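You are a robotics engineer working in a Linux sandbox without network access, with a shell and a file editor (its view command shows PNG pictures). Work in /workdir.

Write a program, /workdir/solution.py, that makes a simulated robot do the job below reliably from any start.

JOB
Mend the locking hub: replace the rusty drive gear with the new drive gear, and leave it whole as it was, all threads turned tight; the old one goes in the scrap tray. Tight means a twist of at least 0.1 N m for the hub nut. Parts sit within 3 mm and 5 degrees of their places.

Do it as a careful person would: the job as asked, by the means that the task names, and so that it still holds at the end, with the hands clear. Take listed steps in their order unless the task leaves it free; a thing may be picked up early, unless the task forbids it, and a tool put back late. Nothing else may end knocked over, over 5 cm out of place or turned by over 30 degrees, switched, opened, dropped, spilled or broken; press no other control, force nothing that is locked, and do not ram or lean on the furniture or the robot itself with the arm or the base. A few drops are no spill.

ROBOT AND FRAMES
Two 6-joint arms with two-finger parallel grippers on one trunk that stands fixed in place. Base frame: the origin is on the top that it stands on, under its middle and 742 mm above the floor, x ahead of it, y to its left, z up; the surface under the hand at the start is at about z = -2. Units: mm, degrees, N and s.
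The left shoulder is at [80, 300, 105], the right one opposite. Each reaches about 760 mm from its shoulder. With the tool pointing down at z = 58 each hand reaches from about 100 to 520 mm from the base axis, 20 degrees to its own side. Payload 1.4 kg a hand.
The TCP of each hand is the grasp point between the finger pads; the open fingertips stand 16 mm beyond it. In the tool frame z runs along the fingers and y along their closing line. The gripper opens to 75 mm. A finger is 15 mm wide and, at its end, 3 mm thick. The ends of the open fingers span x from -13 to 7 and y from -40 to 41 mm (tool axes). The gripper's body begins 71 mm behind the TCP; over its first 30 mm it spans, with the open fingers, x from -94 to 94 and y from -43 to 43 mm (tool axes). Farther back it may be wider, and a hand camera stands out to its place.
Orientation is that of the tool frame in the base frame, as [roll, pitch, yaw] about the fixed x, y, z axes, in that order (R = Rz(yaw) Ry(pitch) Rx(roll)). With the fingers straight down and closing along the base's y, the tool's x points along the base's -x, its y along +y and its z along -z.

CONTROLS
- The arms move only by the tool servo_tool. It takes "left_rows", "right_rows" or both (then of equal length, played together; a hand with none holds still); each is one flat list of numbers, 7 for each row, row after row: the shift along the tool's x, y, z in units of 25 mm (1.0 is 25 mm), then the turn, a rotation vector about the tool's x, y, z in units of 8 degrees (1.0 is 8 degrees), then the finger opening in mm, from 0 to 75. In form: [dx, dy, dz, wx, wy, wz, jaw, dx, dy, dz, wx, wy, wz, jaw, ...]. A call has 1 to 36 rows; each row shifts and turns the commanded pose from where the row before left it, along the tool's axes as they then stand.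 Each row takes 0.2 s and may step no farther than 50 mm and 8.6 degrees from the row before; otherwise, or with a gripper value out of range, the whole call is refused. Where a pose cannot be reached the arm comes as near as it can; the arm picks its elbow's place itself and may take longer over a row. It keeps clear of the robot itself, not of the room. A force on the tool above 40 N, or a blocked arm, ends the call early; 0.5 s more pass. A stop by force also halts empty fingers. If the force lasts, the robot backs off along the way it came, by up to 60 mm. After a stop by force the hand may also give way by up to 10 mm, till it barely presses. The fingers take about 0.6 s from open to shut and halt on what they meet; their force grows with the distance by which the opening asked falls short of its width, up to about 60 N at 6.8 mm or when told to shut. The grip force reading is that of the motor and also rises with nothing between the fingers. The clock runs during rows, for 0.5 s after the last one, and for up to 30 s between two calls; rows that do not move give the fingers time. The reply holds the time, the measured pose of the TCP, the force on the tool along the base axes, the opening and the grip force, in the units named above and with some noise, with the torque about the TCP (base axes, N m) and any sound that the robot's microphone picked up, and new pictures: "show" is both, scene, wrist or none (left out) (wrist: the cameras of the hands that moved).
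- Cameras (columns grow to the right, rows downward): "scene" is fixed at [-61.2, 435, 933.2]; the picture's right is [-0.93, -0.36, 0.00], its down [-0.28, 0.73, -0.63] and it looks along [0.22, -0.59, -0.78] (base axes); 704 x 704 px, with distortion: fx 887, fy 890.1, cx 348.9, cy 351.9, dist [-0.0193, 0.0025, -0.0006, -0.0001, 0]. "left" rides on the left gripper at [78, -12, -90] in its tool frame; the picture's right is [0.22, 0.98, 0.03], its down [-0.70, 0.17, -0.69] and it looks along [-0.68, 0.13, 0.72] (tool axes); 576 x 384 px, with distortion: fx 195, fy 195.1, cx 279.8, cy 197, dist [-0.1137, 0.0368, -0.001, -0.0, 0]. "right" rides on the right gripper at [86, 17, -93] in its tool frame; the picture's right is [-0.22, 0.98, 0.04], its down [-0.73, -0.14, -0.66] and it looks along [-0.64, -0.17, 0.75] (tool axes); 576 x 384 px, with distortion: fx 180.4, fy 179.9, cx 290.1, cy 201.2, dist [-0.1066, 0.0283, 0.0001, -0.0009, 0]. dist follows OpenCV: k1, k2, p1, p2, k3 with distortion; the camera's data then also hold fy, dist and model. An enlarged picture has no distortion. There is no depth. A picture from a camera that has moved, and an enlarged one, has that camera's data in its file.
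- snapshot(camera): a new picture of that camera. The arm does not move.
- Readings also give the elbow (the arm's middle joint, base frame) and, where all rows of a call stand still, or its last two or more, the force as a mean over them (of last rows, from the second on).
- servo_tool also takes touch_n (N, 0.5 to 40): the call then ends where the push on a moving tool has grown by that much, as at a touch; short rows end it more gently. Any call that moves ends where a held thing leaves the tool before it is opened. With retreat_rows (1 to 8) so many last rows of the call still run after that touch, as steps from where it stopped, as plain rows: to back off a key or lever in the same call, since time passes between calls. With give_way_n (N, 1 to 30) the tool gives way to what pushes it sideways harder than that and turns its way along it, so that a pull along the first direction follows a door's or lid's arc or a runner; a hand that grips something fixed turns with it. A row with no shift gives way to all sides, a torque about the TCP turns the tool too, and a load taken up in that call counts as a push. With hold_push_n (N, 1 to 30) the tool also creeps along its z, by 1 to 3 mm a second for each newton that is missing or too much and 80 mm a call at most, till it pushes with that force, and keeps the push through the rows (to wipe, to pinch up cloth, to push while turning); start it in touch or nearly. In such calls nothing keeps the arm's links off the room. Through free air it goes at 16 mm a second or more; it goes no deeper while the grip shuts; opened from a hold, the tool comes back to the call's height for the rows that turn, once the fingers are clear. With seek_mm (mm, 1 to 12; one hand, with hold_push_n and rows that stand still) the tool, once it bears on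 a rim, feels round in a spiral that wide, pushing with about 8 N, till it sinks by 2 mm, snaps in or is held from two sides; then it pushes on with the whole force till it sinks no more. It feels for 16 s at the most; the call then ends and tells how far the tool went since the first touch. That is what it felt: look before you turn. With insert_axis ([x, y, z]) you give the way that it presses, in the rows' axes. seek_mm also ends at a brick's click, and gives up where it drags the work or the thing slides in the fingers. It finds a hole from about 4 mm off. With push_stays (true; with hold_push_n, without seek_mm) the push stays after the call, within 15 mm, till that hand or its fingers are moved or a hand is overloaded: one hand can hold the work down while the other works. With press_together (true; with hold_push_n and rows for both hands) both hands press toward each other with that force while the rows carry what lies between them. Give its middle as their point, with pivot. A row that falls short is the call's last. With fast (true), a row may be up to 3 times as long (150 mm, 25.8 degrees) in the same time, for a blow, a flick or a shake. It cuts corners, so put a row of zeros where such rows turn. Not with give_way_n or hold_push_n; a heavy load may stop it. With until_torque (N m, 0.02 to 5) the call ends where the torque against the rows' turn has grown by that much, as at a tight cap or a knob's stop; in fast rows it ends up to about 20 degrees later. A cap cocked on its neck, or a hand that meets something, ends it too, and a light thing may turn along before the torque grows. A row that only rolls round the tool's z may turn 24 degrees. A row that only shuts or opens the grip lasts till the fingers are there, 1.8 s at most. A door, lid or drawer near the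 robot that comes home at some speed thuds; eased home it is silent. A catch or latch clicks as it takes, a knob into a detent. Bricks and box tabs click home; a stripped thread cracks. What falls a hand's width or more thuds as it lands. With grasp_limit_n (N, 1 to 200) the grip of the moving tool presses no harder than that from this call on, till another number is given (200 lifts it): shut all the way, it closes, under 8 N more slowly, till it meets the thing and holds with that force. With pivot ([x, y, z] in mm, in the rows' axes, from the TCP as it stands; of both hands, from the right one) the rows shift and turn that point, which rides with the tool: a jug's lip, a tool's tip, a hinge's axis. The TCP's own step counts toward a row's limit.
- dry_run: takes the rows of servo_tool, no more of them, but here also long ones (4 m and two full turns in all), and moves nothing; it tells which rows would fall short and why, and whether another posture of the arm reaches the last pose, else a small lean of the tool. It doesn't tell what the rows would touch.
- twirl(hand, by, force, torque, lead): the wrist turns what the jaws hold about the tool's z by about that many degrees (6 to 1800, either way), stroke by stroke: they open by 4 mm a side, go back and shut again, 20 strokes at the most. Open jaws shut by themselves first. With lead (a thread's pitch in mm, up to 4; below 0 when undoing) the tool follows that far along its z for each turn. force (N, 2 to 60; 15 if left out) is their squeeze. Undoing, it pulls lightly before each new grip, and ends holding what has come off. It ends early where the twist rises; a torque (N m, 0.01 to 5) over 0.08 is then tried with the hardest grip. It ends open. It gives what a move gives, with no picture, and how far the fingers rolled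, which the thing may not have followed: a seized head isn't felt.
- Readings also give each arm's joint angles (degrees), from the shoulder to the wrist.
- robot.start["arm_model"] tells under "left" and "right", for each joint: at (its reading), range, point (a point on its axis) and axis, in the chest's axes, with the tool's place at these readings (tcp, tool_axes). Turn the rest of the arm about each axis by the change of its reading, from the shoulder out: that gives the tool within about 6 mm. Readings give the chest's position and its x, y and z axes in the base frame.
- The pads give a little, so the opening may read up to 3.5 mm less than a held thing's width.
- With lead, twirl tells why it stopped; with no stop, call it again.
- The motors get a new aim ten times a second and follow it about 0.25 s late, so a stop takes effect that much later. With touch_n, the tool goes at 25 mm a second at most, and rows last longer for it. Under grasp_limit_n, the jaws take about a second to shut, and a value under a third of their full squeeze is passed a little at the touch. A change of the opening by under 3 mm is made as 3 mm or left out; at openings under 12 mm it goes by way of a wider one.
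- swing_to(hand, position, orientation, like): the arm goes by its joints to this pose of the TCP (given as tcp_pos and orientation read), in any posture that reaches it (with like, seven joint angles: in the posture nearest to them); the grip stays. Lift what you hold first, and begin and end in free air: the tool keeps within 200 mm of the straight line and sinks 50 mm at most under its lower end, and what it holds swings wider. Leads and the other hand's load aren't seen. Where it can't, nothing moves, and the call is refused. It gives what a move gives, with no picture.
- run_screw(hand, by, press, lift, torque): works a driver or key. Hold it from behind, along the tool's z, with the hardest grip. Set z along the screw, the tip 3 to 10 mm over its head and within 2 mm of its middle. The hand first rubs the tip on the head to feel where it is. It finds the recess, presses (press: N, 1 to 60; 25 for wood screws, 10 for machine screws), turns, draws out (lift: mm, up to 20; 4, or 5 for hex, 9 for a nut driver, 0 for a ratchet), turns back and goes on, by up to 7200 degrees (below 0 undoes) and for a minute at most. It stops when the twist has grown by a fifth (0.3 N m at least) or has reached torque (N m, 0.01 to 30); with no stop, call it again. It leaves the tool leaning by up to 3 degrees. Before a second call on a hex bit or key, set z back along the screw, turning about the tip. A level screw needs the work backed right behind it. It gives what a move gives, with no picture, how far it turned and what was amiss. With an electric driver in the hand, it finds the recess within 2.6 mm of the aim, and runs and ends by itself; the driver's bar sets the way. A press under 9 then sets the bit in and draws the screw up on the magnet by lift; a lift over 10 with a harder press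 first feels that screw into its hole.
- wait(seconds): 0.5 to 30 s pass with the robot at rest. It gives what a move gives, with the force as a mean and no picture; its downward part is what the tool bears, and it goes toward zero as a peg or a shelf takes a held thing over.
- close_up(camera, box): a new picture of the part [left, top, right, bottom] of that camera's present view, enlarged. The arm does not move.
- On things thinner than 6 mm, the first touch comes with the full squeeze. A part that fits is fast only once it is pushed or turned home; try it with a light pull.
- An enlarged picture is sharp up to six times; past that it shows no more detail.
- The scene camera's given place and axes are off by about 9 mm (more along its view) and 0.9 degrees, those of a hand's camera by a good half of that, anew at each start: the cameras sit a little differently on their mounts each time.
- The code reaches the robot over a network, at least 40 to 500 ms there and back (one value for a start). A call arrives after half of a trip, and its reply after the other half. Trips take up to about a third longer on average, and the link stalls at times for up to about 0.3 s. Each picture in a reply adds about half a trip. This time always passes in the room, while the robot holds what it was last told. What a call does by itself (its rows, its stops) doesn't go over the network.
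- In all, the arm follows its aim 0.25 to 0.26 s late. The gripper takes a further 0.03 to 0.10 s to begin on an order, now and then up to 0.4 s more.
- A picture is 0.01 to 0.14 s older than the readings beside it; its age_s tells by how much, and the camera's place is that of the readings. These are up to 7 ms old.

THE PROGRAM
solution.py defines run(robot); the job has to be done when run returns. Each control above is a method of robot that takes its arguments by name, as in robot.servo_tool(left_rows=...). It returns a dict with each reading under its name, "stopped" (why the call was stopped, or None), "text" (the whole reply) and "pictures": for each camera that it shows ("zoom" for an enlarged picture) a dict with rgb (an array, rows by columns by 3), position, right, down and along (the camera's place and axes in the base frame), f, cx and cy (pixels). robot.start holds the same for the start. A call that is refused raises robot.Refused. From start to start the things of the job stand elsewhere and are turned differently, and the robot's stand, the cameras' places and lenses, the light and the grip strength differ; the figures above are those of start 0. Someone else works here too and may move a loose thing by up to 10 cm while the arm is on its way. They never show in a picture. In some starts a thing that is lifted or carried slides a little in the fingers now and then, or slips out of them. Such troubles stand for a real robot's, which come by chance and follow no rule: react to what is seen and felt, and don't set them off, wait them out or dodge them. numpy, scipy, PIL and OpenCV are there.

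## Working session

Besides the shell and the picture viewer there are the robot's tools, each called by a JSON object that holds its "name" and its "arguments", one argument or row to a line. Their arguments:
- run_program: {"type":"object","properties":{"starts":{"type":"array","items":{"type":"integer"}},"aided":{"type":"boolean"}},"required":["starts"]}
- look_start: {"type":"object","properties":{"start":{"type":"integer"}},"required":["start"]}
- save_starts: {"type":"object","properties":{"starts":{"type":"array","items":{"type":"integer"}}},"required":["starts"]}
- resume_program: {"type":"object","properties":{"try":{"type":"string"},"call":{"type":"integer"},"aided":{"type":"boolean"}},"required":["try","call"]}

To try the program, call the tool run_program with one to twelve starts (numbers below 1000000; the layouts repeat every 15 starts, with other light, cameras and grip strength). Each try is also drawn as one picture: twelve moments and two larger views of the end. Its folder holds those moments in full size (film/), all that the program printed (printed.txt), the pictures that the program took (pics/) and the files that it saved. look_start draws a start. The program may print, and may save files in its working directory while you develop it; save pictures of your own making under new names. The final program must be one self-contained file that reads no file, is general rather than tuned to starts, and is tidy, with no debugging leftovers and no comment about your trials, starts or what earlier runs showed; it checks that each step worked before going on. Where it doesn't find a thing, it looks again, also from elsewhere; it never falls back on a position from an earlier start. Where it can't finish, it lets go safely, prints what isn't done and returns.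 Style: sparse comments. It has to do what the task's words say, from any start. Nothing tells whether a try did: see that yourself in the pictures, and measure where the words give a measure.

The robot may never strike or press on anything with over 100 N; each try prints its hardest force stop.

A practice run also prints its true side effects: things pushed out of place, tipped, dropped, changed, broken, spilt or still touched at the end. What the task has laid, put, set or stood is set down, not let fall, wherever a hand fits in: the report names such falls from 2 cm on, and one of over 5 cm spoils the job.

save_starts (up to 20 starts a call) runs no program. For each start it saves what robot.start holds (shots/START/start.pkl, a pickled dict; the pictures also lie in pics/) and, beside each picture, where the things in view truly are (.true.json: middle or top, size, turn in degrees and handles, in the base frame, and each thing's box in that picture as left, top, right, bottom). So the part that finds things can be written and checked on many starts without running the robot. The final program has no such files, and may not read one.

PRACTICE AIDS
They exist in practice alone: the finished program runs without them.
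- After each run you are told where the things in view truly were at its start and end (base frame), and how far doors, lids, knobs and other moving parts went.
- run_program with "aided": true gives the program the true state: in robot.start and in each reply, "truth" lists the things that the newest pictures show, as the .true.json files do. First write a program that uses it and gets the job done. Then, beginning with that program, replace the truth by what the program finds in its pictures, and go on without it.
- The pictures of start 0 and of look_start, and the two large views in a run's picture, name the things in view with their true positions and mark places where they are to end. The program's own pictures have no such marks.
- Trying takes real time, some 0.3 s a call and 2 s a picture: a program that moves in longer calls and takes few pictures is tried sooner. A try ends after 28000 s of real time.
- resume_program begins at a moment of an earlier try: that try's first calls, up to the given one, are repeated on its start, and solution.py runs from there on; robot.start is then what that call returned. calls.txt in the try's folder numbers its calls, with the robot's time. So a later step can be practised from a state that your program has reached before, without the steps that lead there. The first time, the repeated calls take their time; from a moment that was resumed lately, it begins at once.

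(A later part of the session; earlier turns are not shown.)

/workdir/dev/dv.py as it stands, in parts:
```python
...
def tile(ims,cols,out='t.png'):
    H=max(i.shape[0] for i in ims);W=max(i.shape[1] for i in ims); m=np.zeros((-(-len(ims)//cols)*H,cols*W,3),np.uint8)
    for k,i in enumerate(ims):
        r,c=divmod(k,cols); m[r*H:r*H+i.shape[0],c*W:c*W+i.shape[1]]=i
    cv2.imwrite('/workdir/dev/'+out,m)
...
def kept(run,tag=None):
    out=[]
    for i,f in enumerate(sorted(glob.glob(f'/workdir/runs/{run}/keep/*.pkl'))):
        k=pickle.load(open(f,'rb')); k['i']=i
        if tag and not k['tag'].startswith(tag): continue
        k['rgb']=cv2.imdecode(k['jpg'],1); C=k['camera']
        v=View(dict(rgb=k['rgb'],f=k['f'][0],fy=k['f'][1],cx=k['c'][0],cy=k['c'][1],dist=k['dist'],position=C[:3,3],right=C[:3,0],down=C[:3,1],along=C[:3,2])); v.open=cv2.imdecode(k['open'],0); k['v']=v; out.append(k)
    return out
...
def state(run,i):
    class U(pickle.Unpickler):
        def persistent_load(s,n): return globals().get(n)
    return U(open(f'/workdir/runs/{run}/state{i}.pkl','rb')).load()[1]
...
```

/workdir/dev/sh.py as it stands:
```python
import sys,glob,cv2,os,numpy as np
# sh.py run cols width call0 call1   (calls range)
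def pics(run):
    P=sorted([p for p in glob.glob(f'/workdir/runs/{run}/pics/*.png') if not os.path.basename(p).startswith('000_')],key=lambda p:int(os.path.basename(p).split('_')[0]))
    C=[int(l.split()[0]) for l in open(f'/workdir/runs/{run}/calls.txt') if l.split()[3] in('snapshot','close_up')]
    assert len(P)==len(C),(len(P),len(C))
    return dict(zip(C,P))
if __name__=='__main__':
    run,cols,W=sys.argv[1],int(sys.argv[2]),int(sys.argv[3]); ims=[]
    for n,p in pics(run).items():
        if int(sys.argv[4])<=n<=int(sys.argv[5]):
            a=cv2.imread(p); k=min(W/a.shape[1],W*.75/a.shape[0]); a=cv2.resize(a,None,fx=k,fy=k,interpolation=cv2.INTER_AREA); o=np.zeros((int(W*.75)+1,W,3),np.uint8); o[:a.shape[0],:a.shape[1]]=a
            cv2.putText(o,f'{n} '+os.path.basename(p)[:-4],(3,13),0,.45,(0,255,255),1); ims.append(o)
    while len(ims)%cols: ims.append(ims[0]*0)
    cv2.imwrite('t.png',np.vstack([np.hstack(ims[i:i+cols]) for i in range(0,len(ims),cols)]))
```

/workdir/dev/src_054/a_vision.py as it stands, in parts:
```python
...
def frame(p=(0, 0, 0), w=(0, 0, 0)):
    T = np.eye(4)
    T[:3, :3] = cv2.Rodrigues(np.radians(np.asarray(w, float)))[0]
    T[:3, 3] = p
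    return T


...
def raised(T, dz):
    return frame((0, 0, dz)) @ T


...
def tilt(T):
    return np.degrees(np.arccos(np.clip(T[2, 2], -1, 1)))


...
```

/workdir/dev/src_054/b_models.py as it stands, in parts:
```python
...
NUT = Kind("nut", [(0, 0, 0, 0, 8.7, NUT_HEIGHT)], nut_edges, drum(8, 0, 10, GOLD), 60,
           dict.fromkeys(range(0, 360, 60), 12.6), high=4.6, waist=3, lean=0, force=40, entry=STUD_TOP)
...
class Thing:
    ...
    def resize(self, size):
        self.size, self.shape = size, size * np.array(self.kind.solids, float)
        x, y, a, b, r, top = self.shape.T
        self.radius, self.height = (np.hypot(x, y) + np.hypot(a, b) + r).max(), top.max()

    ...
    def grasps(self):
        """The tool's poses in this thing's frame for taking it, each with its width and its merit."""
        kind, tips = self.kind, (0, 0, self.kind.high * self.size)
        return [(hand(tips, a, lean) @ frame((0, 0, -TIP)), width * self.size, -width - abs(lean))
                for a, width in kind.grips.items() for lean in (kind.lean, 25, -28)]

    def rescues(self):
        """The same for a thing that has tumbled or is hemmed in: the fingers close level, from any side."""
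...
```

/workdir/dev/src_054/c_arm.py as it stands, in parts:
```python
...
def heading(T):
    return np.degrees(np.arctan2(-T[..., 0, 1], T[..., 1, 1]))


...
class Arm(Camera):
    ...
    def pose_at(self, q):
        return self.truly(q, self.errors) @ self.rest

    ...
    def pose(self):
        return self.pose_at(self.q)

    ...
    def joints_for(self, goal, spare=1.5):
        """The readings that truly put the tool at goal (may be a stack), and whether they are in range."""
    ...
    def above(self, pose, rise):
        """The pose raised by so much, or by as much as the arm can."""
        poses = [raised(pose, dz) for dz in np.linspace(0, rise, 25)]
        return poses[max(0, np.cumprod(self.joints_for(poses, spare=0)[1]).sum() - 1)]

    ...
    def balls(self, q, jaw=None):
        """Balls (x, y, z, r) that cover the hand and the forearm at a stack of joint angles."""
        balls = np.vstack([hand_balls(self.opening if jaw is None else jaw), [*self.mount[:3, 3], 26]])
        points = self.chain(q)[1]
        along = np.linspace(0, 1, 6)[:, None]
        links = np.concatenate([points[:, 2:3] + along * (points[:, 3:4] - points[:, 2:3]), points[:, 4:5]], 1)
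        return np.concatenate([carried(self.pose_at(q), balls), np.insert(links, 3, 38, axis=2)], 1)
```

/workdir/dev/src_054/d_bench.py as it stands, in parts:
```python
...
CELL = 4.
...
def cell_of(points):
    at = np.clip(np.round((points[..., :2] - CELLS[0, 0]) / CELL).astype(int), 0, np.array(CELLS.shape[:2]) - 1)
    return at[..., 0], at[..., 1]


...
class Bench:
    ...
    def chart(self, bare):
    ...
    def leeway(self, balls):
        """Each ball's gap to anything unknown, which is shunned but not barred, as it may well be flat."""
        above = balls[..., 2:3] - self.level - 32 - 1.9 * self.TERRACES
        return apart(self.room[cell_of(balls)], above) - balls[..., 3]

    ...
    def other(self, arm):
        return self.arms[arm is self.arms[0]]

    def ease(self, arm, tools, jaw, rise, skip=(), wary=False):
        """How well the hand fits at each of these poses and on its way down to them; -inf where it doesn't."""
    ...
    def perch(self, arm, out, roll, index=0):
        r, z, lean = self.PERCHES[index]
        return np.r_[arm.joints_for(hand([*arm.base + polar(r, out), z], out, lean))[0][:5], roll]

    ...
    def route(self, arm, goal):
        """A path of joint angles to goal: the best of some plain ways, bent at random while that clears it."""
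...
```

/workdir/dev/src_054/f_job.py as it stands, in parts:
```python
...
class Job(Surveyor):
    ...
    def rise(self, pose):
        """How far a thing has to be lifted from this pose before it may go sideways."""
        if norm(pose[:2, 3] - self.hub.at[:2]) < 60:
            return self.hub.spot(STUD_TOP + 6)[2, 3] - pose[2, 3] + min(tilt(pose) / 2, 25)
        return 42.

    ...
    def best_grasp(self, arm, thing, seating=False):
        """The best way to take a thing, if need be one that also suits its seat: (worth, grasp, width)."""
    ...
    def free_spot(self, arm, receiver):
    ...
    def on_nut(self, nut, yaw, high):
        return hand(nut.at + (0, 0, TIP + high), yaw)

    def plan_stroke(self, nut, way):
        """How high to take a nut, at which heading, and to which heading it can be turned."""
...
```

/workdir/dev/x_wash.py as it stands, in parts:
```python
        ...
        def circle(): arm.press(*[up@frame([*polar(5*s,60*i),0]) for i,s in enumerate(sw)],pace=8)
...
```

```bash
cd /workdir/dev; sed -n '/step 1 begins/,$p' ../runs/055_start6008/log.txt | grep -v '#miss' | cut -c1-170 | head -60
```

```text
=== step 1 begins after call 69 cpu 18 rss 264
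   #70 se l 1 grasp_=200 t=132 p=100.9,84.1,208.8 o=172.3,14.7,64.2 F=0.2,-0.8,1.4 T=0.01,-0.01,-0.01 j=21.8 g=0.0
   #71 se l 14  t=136 p=-14.8,115.1,52.2 o=-175.1,-16.6,147.4 F=0.6,-0.4,0.1 T=0.0,-0.05,-0.01 j=21.8 g=0.1
inspect new gear left 0.79 [-2.44  0.43  0.56 -0.14  0.15 -0.03]
   #73 se l 4  t=138 p=-17.3,117.3,31.4 o=-175.2,-16.5,147.8 F=0.7,-0.5,0.9 T=-0.02,0.0,-0.03 j=21.8 g=0.0
   #74 se l 2  t=138 p=-18.6,118.5,31.5 o=-175.5,-16.7,147.9 F=1.1,0.8,0.3 T=-0.01,-0.01,-0.01 j=21.8 g=0.1
   #75 se l 2  t=139 p=-18.2,116.9,32.5 o=-175.8,-16.9,147.7 F=-0.1,1.1,0.1 T=-0.01,-0.03,-0.03 j=21.8 g=0.1
inspect new gear left 0.71 [-0.1  -0.01  0.25  0.06  0.02 -0.26]
   #77 se l 3  t=141 p=-22.4,115.8,25.5 o=-173.9,-18.1,146.9 F=3.2,-1.1,10.3 T=-0.12,-0.1,0.09 j=21.8 g=0.1
   #78 se l 3  t=142 p=-22.3,116.1,25.2 o=-174.0,-18.1,147.0 F=4.2,0.2,13.6 T=-0.24,-0.11,0.05 j=21.8 g=0.2
   #79 se l 3  t=143 p=-22.5,116.2,25.2 o=-174.1,-18.2,147.2 F=5.5,0.1,16.6 T=-0.28,-0.11,0.04 j=21.8 g=0.0
   #80 se l 1 grasp_=200 t=144 p=-22.7,115.9,24.6 o=-174.1,-18.4,147.5 F=3.3,-0.6,14.5 T=-0.2,-0.25,-0.03 j=12.2 g=54.7
picked new gear 12.2 8
   #81 se l 1 grasp_=200 t=145 p=-23.9,118.0,24.5 o=-174.6,-19.2,147.6 F=3.2,-0.2,14.7 T=-0.22,-0.11,0.03 j=22.1 g=0.0
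TROUBLE Stuck('the fingers missed the new gear') [('bring', 1708), ('pick', 1563)]
   #82 se l 1 grasp_=200 t=146 p=-23.7,120.4,24.5 o=-175.1,-19.4,147.7 F=5.1,0.7,15.1 T=-0.25,-0.07,0.07 j=29.9 g=0.1
   #83 se l 15  t=149 p=-16.6,121.8,126.2 o=-176.8,-17.1,148.0 F=-0.1,0.3,-0.2 T=0.02,0.02,-0.02 j=30.1 g=0.2
   #84 se l 1 grasp_=200 t=154 p=-16.4,121.3,126.7 o=-176.8,-17.0,148.0 F=1.2,-0.3,-0.9 T=-0.01,0.01,0.0 j=22.1 g=0.1
   #85 se l 8  t=156 p=-18.2,118.3,56.8 o=-175.5,-16.6,148.3 F=0.2,0.3,0.7 T=-0.01,-0.05,0.0 j=22.1 g=0.1
inspect new gear left 0.81 [-6.05 -1.42 -0.16 -0.1   0.08 -0.38]
   #87 se l 4  t=158 p=-23.1,118.1,32.9 o=-175.4,-16.4,148.2 F=0.6,0.2,0.2 T=-0.02,-0.02,0.0 j=22.1 g=0.0
   #88 se l 2  t=158 p=-25.4,119.0,32.1 o=-175.7,-16.5,147.7 F=1.3,0.6,0.0 T=0.02,-0.03,-0.03 j=22.1 g=0.1
   #89 se l 2  t=159 p=-25.1,118.7,31.7 o=-175.7,-16.9,147.9 F=0.3,1.1,-0.6 T=0.01,-0.03,0.02 j=22.1 g=0.1
inspect new gear left 0.71 [ 0.5  -0.57  0.23  0.03  0.07 -0.04]
   #91 se l 3  t=161 p=-25.8,115.9,26.3 o=-174.6,-17.6,147.9 F=2.6,-0.7,11.6 T=-0.12,-0.11,0.1 j=21.9 g=0.0
   #92 se l 3  t=162 p=-26.4,116.4,25.9 o=-174.6,-18.0,148.0 F=6.2,0.2,15.9 T=-0.23,-0.11,0.04 j=21.9 g=0.1
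   #93 se l 3  t=163 p=-27.4,117.4,25.2 o=-174.7,-18.4,148.3 F=6.9,-0.4,17.3 T=-0.26,-0.13,0.1 j=21.9 g=0.1
   #94 se l 1 grasp_=200 t=164 p=-30.1,117.1,24.4 o=-174.3,-18.4,147.6 F=3.0,-0.4,14.6 T=-0.12,-0.31,-0.04 j=12.8 g=53.7
picked new gear 12.8 8
   #95 se l 1 grasp_=200 t=165 p=-31.3,119.2,24.5 o=-174.5,-19.4,147.6 F=2.0,-0.9,14.1 T=-0.17,-0.12,0.05 j=21.8 g=0.0
TROUBLE Stuck('the fingers missed the new gear') [('bring', 1708), ('pick', 1563)]
   #96 se l 1 grasp_=200 t=166 p=-31.3,121.5,24.4 o=-175.0,-19.6,147.7 F=3.6,0.4,14.9 T=-0.27,-0.1,0.06 j=29.6 g=0.0
   #97 se l 15  t=170 p=-23.6,122.5,125.5 o=-177.1,-16.8,147.9 F=1.0,-0.3,-1.0 T=-0.03,0.02,0.02 j=29.8 g=0.1
   #98 se l 25  t=179 p=254.3,386.0,209.4 o=-179.5,16.3,-155.8 F=0.2,-0.4,-0.7 T=-0.02,-0.01,-0.01 j=29.8 g=0.0
   #99 se r 1 grasp_=200 t=180 p=248.4,-388.0,207.4 o=179.9,14.7,155.1 F=0.5,-0.8,1.9 T=-0.02,0.01,0.0 j=21.9 g=0.0
   #100 se r 24  t=185 p=-30.6,139.3,62.8 o=177.5,-19.1,174.2 F=0.2,-1.6,-0.6 T=-0.01,-0.01,0.02 j=21.9 g=0.0
inspect new gear right 0.78 [-7.51  4.83  2.13  0.65  0.11 -4.31]
   #102 se r 4  t=187 p=-32.9,145.3,42.5 o=177.9,-18.9,169.4 F=-0.1,-0.4,0.5 T=-0.02,0.0,-0.01 j=21.9 g=0.1
   #103 se r 2  t=188 p=-33.1,146.0,39.7 o=178.4,-18.8,169.3 F=0.2,-2.1,-1.0 T=0.0,0.01,-0.03 j=21.9 g=0.1
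   #104 se r 2  t=188 p=-32.8,147.5,40.4 o=177.9,-18.6,169.4 F=0.7,1.5,-0.4 T=-0.02,0.01,0.02 j=21.9 g=0.1
inspect new gear right 0.69 [-0.   -0.28  0.47 -0.   -0.2   0.02]
   #106 se r 3  t=190 p=-36.3,146.6,33.0 o=177.6,-20.0,169.7 F=0.2,1.5,4.1 T=-0.07,-0.04,0.02 j=21.9 g=0.0
   #107 se r 2  t=191 p=-36.0,146.6,32.6 o=177.6,-19.9,169.7 F=-0.9,-0.7,3.1 T=-0.09,-0.01,-0.01 j=22.1 g=0.3
   #108 se r 2  t=192 p=-36.2,146.6,32.1 o=177.7,-19.9,169.7 F=0.7,-2.4,4.2 T=-0.08,-0.05,-0.02 j=22.1 g=0.1
   #109 se r 1 grasp_=200 t=193 p=-36.1,146.7,32.3 o=177.6,-20.0,169.7 F=-0.3,-1.8,4.7 T=-0.03,-0.06,-0.01 j=12.1 g=53.5
picked new gear 12.1 8
   #110 se r 1 grasp_=200 t=194 p=-36.2,147.2,33.4 o=177.5,-20.3,169.7 F=-0.7,0.1,-0.7 T=-0.04,0.02,-0.02 j=21.9 g=0.0
TROUBLE Stuck('the fingers missed the new gear') [('bring', 1708), ('pick', 1563)]
   #111 se r 1 grasp_=200 t=195 p=-36.0,147.2,33.8 o=177.5,-20.3,169.7 F=-0.1,-0.5,-0.4 T=-0.01,-0.01,0.01 j=29.9 g=0.1
   #112 se r 15  t=199 p=-31.7,145.7,131.2 o=177.9,-18.4,169.6 F=1.0,-1.8,-1.3 T=0.02,0.01,0.02 j=29.9 g=0.1
   #113 se r 1 grasp_=200 t=203 p=-31.4,145.7,131.0 o=177.8,-18.2,169.7 F=0.6,0.9,0.1 T=0.02,0.02,-0.05 j=21.9 g=0.0
   #114 se r 22  t=208 p=-32.9,147.2,68.0 o=178.0,-19.2,166.5 F=-0.3,-1.9,-0.5 T=-0.01,-0.03,-0.01 j=21.9 g=0.1
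inspect new gear right 0.76 [ 2.04 -0.96 -0.27  0.22  0.25 20.28]
   #116 se r 3  t=211 p=-34.0,144.4,67.3 o=177.9,-19.2,174.6 F=-1.4,-0.4,-0.3 T=-0.02,-0.03,-0.03 j=21.9 g=0.1
inspect new gear right 0.75 [ 1.77  0.29  0.06 -0.06 -0.04 -0.25]
   #118 se r 4  t=212 p=-31.6,143.7,40.4 o=178.9,-18.8,174.0 F=-1.0,-2.6,-0.4 T=0.0,0.02,0.0 j=21.9 g=0.1
   #119 se r 2  t=213 p=-30.8,146.0,41.6 o=178.5,-18.6,174.0 F=0.1,-1.8,-1.5 T=0.02,0.02,-0.05 j=21.9 g=0.0
   #120 se r 2  t=214 p=-31.9,146.1,41.3 o=178.4,-18.6,174.0 F=-0.7,-0.1,-0.5 T=-0.04,-0.01,0.06 j=21.9 g=0.0
inspect new gear right 0.7 [-1.16 -0.51 -0.04 -0.11 -0.26  0.09]
   #122 se r 3  t=216 p=-34.2,146.7,33.7 o=178.1,-19.4,174.1 F=1.3,-0.3,3.0 T=-0.04,-0.01,0.01 j=22.1 g=0.6
```

```bash
cd /workdir/dev; sed -n '/#122 /,$p' ../runs/055_start6008/log.txt | grep -v '#miss' | cut -c1-150 | head -42; cat > c20.py <<'E'
from dv import *
job=state('055_start6008',1); b=job.bench; t=job.new; print(t.at,t.size,b.level)
for arm in job.arms:
    R=[]
    for g,w,m in t.grasps()+t.rescues():
        T=t.pose@g; e=b.ease(arm,T[None],w+14,42,[t])[0]
        if e>-np.inf:
            q=arm.joints_for(T[None])[0]; d=np.maximum(-b.leeway(arm.balls(q,w+14)),0)
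            R.append((round(m+e),round(m),round(e),round(w),round(float(heading(T))),round(tilt(T)),round(d.max()),round(d.sum())))
    R.sort(reverse=True); print(arm.side,len(R),R[:3],[r for r in R if r[3]>20][:4])
i,j=cell_of(t.at); im=np.dstack([b.bare*120+(b.room[...,0]>0)*120]*3).astype(np.uint8); im[i,j]=(0,0,255)
k=kept('055_start6008','map')[0]
tile([cv2.resize(im[i-40:i+40,j-50:j+40][::-1,::-1],None,fx=6,fy=6,interpolation=0)],1,'t1.png')
E
python3 c20.py; python3 sh.py 054_start6006 4 380 553 572
```

```text
   #122 se r 3  t=216 p=-34.2,146.7,33.7 o=178.1,-19.4,174.1 F=1.3,-0.3,3.0 T=-0.04,-0.01,0.01 j=22.1 g=0.6
   #123 se r 3  t=217 p=-34.7,146.4,33.4 o=178.1,-19.7,174.2 F=0.3,-0.5,5.6 T=-0.12,-0.08,-0.02 j=22.1 g=0.3
   #124 se r 3  t=218 p=-35.3,146.3,32.7 o=178.1,-20.1,174.2 F=0.9,-0.5,6.5 T=-0.12,-0.1,-0.03 j=22.1 g=0.3
   #125 se r 1 grasp_=200 t=219 p=-35.4,146.1,32.0 o=178.2,-19.8,174.2 F=1.6,-0.1,9.5 T=-0.14,-0.2,-0.01 j=12.4 g=53.8
picked new gear 12.4 8
   #126 se r 1 grasp_=200 t=220 p=-35.2,146.8,33.9 o=177.9,-20.1,174.2 F=0.7,1.0,0.2 T=-0.02,-0.01,0.03 j=22.3 g=0.0
TROUBLE Stuck('the fingers missed the new gear') [('bring', 1708), ('pick', 1563)]
   #127 se r 1 grasp_=200 t=221 p=-35.4,147.1,34.4 o=177.9,-20.2,174.2 F=-0.1,-0.1,-0.8 T=0.02,0.01,0.0 j=30.3 g=0.1
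   #128 se r 14  t=225 p=-31.2,144.1,128.9 o=178.0,-18.1,174.1 F=-0.1,-1.1,-0.2 T=0.0,0.01,0.01 j=30.3 g=0.0
   #129 se r 24  t=233 p=248.8,-388.2,205.7 o=179.3,14.2,155.1 F=0.1,0.7,1.4 T=0.0,-0.03,0.01 j=30.3 g=0.1
   #130 se l 32  t=242 p=-36.1,101.8,60.9 o=172.4,36.5,-7.2 F=0.2,-0.5,0.1 T=0.03,-0.02,-0.02 j=56.8 g=0.0
inspect new gear left 0.48 [-1.46 -5.99 -1.37 -1.14  0.14 -1.08]
   #132 se l 4  t=244 p=-37.7,95.7,36.4 o=172.1,36.4,-8.1 F=0.5,-0.1,0.2 T=0.02,-0.02,-0.01 j=56.8 g=0.0
   #133 se l 2  t=245 p=-38.7,95.1,36.3 o=172.0,36.5,-8.2 F=-0.2,-0.1,0.3 T=0.02,-0.01,0.01 j=56.8 g=0.2
inspect new gear left 0.44 [ 0.05 -0.04  0.52 -0.23  0.23  0.2 ]
   #135 se l 3  t=246 p=-39.4,96.0,19.1 o=172.0,36.5,-8.2 F=0.7,-0.5,0.8 T=0.0,-0.03,-0.01 j=56.8 g=0.0
   #136 se l 1 grasp_=200 t=248 p=-39.4,96.0,18.5 o=172.3,36.7,-7.7 F=0.6,0.0,1.4 T=0.0,0.01,0.0 j=42.8 g=54.1
picked new gear 42.8 42.23
   #137 se l 9  t=250 p=-38.3,97.0,60.2 o=172.5,36.7,-7.6 F=0.0,-0.1,-2.1 T=-0.05,0.0,-0.02 j=42.8 g=53.6
inspect new gear left 0.43 [-0.39 -0.19  0.42  0.1   0.11 -0.56]
   #139 se l 36  t=263 p=282.1,37.1,67.4 o=-175.4,25.9,133.6 F=-0.2,0.9,-0.6 T=0.04,-0.01,0.01 j=42.8 g=54.4
   #140 se l 5  t=264 p=323.3,20.5,61.2 o=177.8,38.0,127.5 F=0.3,-1.4,-0.6 T=0.02,0.0,-0.03 j=42.8 g=54.2
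park new gear [320.  24.] 0
inspect new gear left 0.45 [-0.37 -0.09 -0.13  0.01 -0.01 -0.04]
   #143 se l 4  t=266 p=322.9,19.3,33.6 o=177.3,38.4,127.4 F=0.9,-0.2,0.9 T=0.04,0.03,0.01 j=42.8 g=54.0
   #144 se l 3  t=267 p=323.5,19.0,28.5 o=177.3,38.4,127.4 F=0.3,0.4,-0.8 T=0.04,0.02,-0.01 j=42.8 g=53.6
   #145 se l 3  t=268 p=323.7,18.9,24.1 o=177.3,38.4,127.4 F=-0.2,0.6,-0.6 T=0.0,0.02,0.04 j=42.8 g=54.1
   #146 se l 3  t=270 p=324.4,17.4,19.6 o=177.3,38.5,127.4 F=0.0,0.6,-0.5 T=0.0,-0.03,0.01 j=42.8 g=53.4
   #147 se l 3  t=271 p=326.0,15.5,19.3 o=177.2,39.2,127.3 F=0.5,0.0,0.9 T=0.06,0.0,0.0 j=42.8 g=53.9
   #148 se l 3  t=272 p=328.6,13.1,19.2 o=177.1,40.2,127.3 F=-0.3,1.1,2.1 T=0.07,0.06,-0.01 j=42.8 g=53.7
lowered -5.46
   #149 se l 3  t=273 p=329.1,13.1,20.0 o=177.0,40.3,127.3 F=-1.5,1.6,-1.7 T=-0.03,-0.02,0.0 j=42.8 g=54.2
   #150 se l 1 grasp_=200 t=274 p=329.6,13.4,20.1 o=177.0,40.3,127.3 F=-1.4,1.5,-0.3 T=0.01,-0.02,0.02 j=54.7 g=0.0
   #151 se l 6  t=276 p=330.8,12.5,63.1 o=176.9,40.8,127.2 F=-0.4,-0.5,-1.2 T=-0.04,-0.01,-0.01 j=54.7 g=0.0
inspect new gear left 0.47 [ 1.29 -0.75 -0.51 -0.77 -1.03  0.61]
=== step 2 begins after call 152 cpu 46 rss 264
[-25.38 111.13  -7.16] 0.9291125167299019 -4.4383891073327195
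left 41 [(-132, -134, 2, 8, -26, 162, 0, 0), (-264, -131, -133, 8, -26, 171, 11, 11), (-281, -71, -210, 43, -100, 155, 18, 18)] [(-281, -71, -210, 43, -100, 155, 18, 18), (-314, -94, -220, 42, -86, 162, 14, 21), (-316, -71, -245, 43, -80, 155, 18, 23), (-486, -96, -389, 42, -86, 153, 30, 35)]
right 0 [] []
```

View /workdir/dev/t1.png

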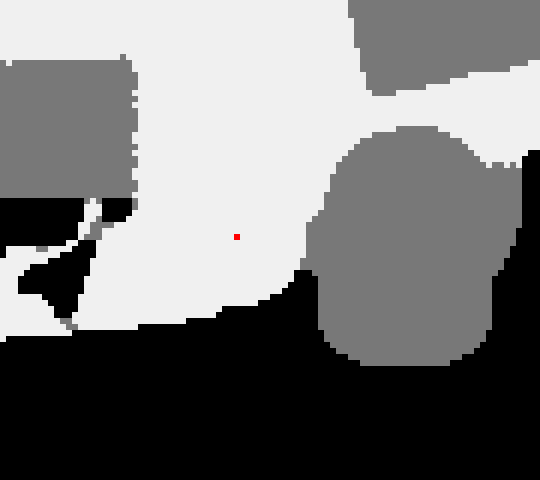

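View /workdir/dev/t.png

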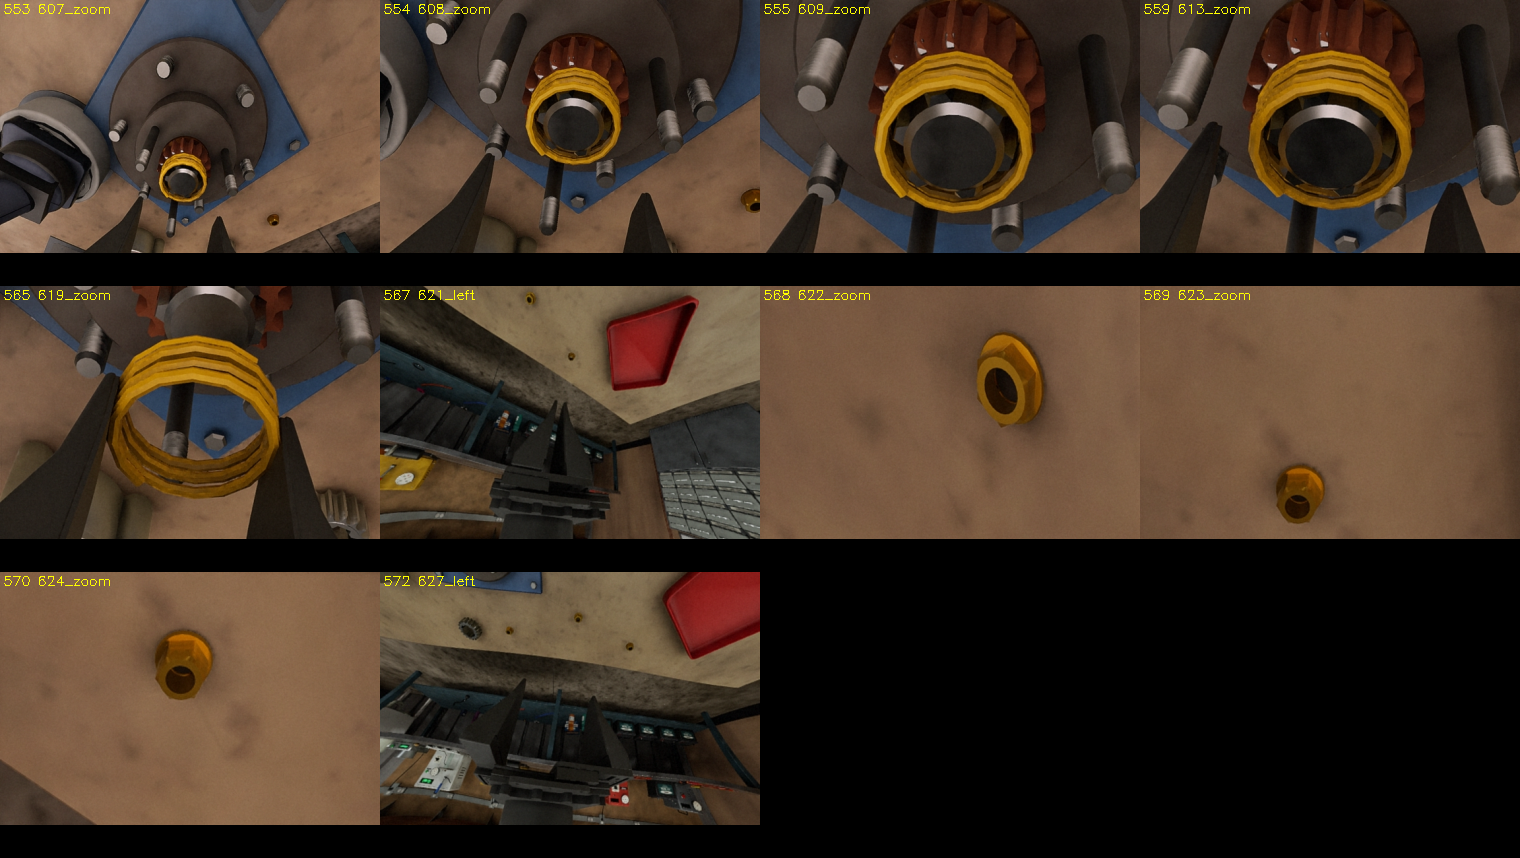

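```bash
cd /workdir/dev; ls -d ../runs/04[3-7]*/state2.pkl ../runs/05*/state2.pkl | sed -E 's/.*runs\/(.*)_start([0-9]+).*/\1 \2/' | awk '{printf "%s_%s(L%d) ",$1,$2,$2%15}'; echo; cat > c21.py <<'E'
from dv import *
def inland_of(b):
    known=(b.room[...,0]>0).astype(np.uint8); known=cv2.morphologyEx(known,cv2.MORPH_OPEN,np.ones((9,9)))
    c=max(cv2.findContours(known,cv2.RETR_EXTERNAL,cv2.CHAIN_APPROX_SIMPLE)[0],key=cv2.contourArea)
    m=np.zeros_like(known); cv2.fillConvexPoly(m,cv2.convexHull(c),1); return CELL*cv2.distanceTransform(m,cv2.DIST_L2,5)
runs={}
for p in sorted(glob.glob('../runs/04[0-9]*/state2.pkl')+glob.glob('../runs/05*/state2.pkl')):
    r=p.split('/')[2]; runs[int(r.split('start')[1])%15]=r
ims=[]; tot=[]
for L in sorted(runs):
    job=state(runs[L],2); b=job.bench; arm=job.arm; b.chart(b.bare); I=getattr(b,'inland',None); I=inland_of(b) if I is None else I
    o=b.other(arm); o.q=b.perch(o,25*np.sign(o.base[1]),0)
    im=np.dstack([b.bare*80+(b.room[...,0]>0)*80+(I>0)*60]*3).astype(np.uint8); out=[]
    for t,col in zip([*job.nuts,job.cap,job.spring],[(255,0,0)]*3+[(0,0,255),(0,150,0)]):
        if t.kind is NUT:
            high,s,e=job.plan_stroke(t,1); t.pose=frame(t.seat[:3,3],(0,0,e)); tool=job.on_nut(t,e,high); w=12
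        else: _,g,w=job.best_grasp(arm,t); tool=t.pose@g
        arm.load,arm.hold,arm.opening,arm.jaw=t,inv(tool)@t.pose,w,0
        arm.q=arm.joints_for(arm.above(tool,job.rise(t.pose)))[0]
        pose=job.free_spot(arm,arm); q=arm.joints_for(raised(pose@inv(arm.hold),42))[0]
        path=b.route(arm,q); P=(arm.pose_at(path)@arm.hold)[:,:3,3]; ds=norm(np.diff(P,axis=0),axis=1); inl=I[cell_of(P)]
        risk=(np.exp(-np.maximum(inl[1:],0)/80)*ds).sum()
        out.append(f'{ds.sum():4.0f}/{len(path):2d} in{inl.min():4.0f} z{P[:,2].max():4.0f} r{risk:4.0f}'); tot.append((ds.sum(),len(path),risk,(P[1:,2]*ds).sum()/100))
        cv2.polylines(im,[np.array(cell_of(P))[::-1].T.astype(np.int32)],False,col,1); cv2.circle(im,tuple(int(x) for x in cell_of(pose[:3,3])[::-1]),int(t.radius/4),col,-1)
        t.pose=pose; arm.load=None
    print(f'{L:2d}',' | '.join(out)); ims.append(im[50:250,40:390][::-1,::-1])
print(np.mean(tot,0)); tile(ims,4)
E
python3 c21.py
```

```text
043_113(L8) 043_121(L1) 043_124(L4) 043_125(L5) 043_126(L6) 043_127(L7) 043_129(L9) 043_131(L11) 043_132(L12) 043_133(L13) 045_124(L4) 045_127(L7) 045_131(L11) 046_108(L3) 046_116(L11) 046_122(L2) 046_124(L4) 047_113(L8) 047_125(L5) 047_150(L0) 047_151(L1) 047_152(L2) 047_153(L3) 047_154(L4) 047_156(L6) 047_157(L7) 047_159(L9) 050_4005(L0) 052_161(L11) 052_163(L13) 052_166(L1) 052_168(L3) 052_172(L7) 055_6008(L8) 
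 0  445/26 in 248 z 133 r   6 |  207/10 in 332 z 133 r   2 |  198/14 in 320 z 133 r   2 |  487/21 in 288 z 133 r   7 |  644/29 in 184 z 188 r  15
 1  378/15 in  86 z 181 r  82 |  301/16 in 124 z 136 r  50 |  154/11 in 188 z 136 r  13 |  700/27 in  64 z 149 r 194 |  281/13 in  72 z 179 r  56
 2  450/21 in 392 z 186 r   2 |  387/18 in 376 z 138 r   2 |  548/24 in 320 z 189 r   4 |  443/21 in 396 z 136 r   2 |  431/22 in 360 z 187 r   3
 3  201/17 in 313 z 148 r   3 |  327/22 in 260 z 161 r   5 |  539/28 in 172 z 148 r  19 |  758/30 in 100 z 160 r  66 |  266/13 in 227 z 188 r  11
 4  461/27 in 312 z 147 r   8 |  355/24 in 268 z 146 r   5 |  235/14 in 256 z 144 r   4 |  731/35 in 238 z 136 r  16 |  710/35 in 137 z 187 r  29
 5  224/17 in 324 z 126 r   3 |  220/17 in 272 z 126 r   4 |  435/28 in 167 z 126 r  17 |  614/28 in  96 z 125 r  33 |  297/16 in 282 z 139 r   6
 6  221/14 in 416 z 139 r   1 |  256/17 in 388 z 139 r   1 |  271/17 in 382 z 139 r   1 | 1265/54 in 225 z 138 r  18 |  441/22 in 384 z 184 r   2
 7  199/ 8 in 324 z 140 r   2 |  768/34 in 268 z 194 r  15 |  225/12 in 284 z 140 r   4 |  632/28 in 172 z 178 r  22 |  194/12 in 288 z 153 r   4
 8  174/17 in 320 z 123 r   3 |  277/17 in 276 z 136 r   5 |  278/16 in 275 z 123 r   5 |  404/16 in 294 z 123 r   6 |  643/28 in  82 z 188 r  53
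 9  263/16 in 318 z 125 r   3 |  376/21 in 270 z 138 r   5 |  204/16 in 264 z 125 r   4 |  603/29 in 114 z 137 r  27 |  213/22 in 275 z 138 r   4
11  394/21 in 288 z 186 r   8 |  322/16 in 265 z 139 r   7 |  500/23 in 222 z 187 r  15 |  587/31 in 128 z 185 r  52 |  435/20 in 287 z 187 r   8
12  289/18 in 324 z 130 r   4 |  425/24 in 280 z 143 r   7 |  226/18 in 272 z 130 r   4 |  513/21 in 236 z 131 r  14 |  313/15 in 292 z 188 r   5
13  416/22 in 280 z 134 r   6 |  532/29 in 216 z 147 r  11 |  485/30 in 155 z 134 r  18 |  451/18 in 260 z 134 r   8 |  570/25 in 212 z 188 r  15
[412.18  21.32  15.89 480.65]
```

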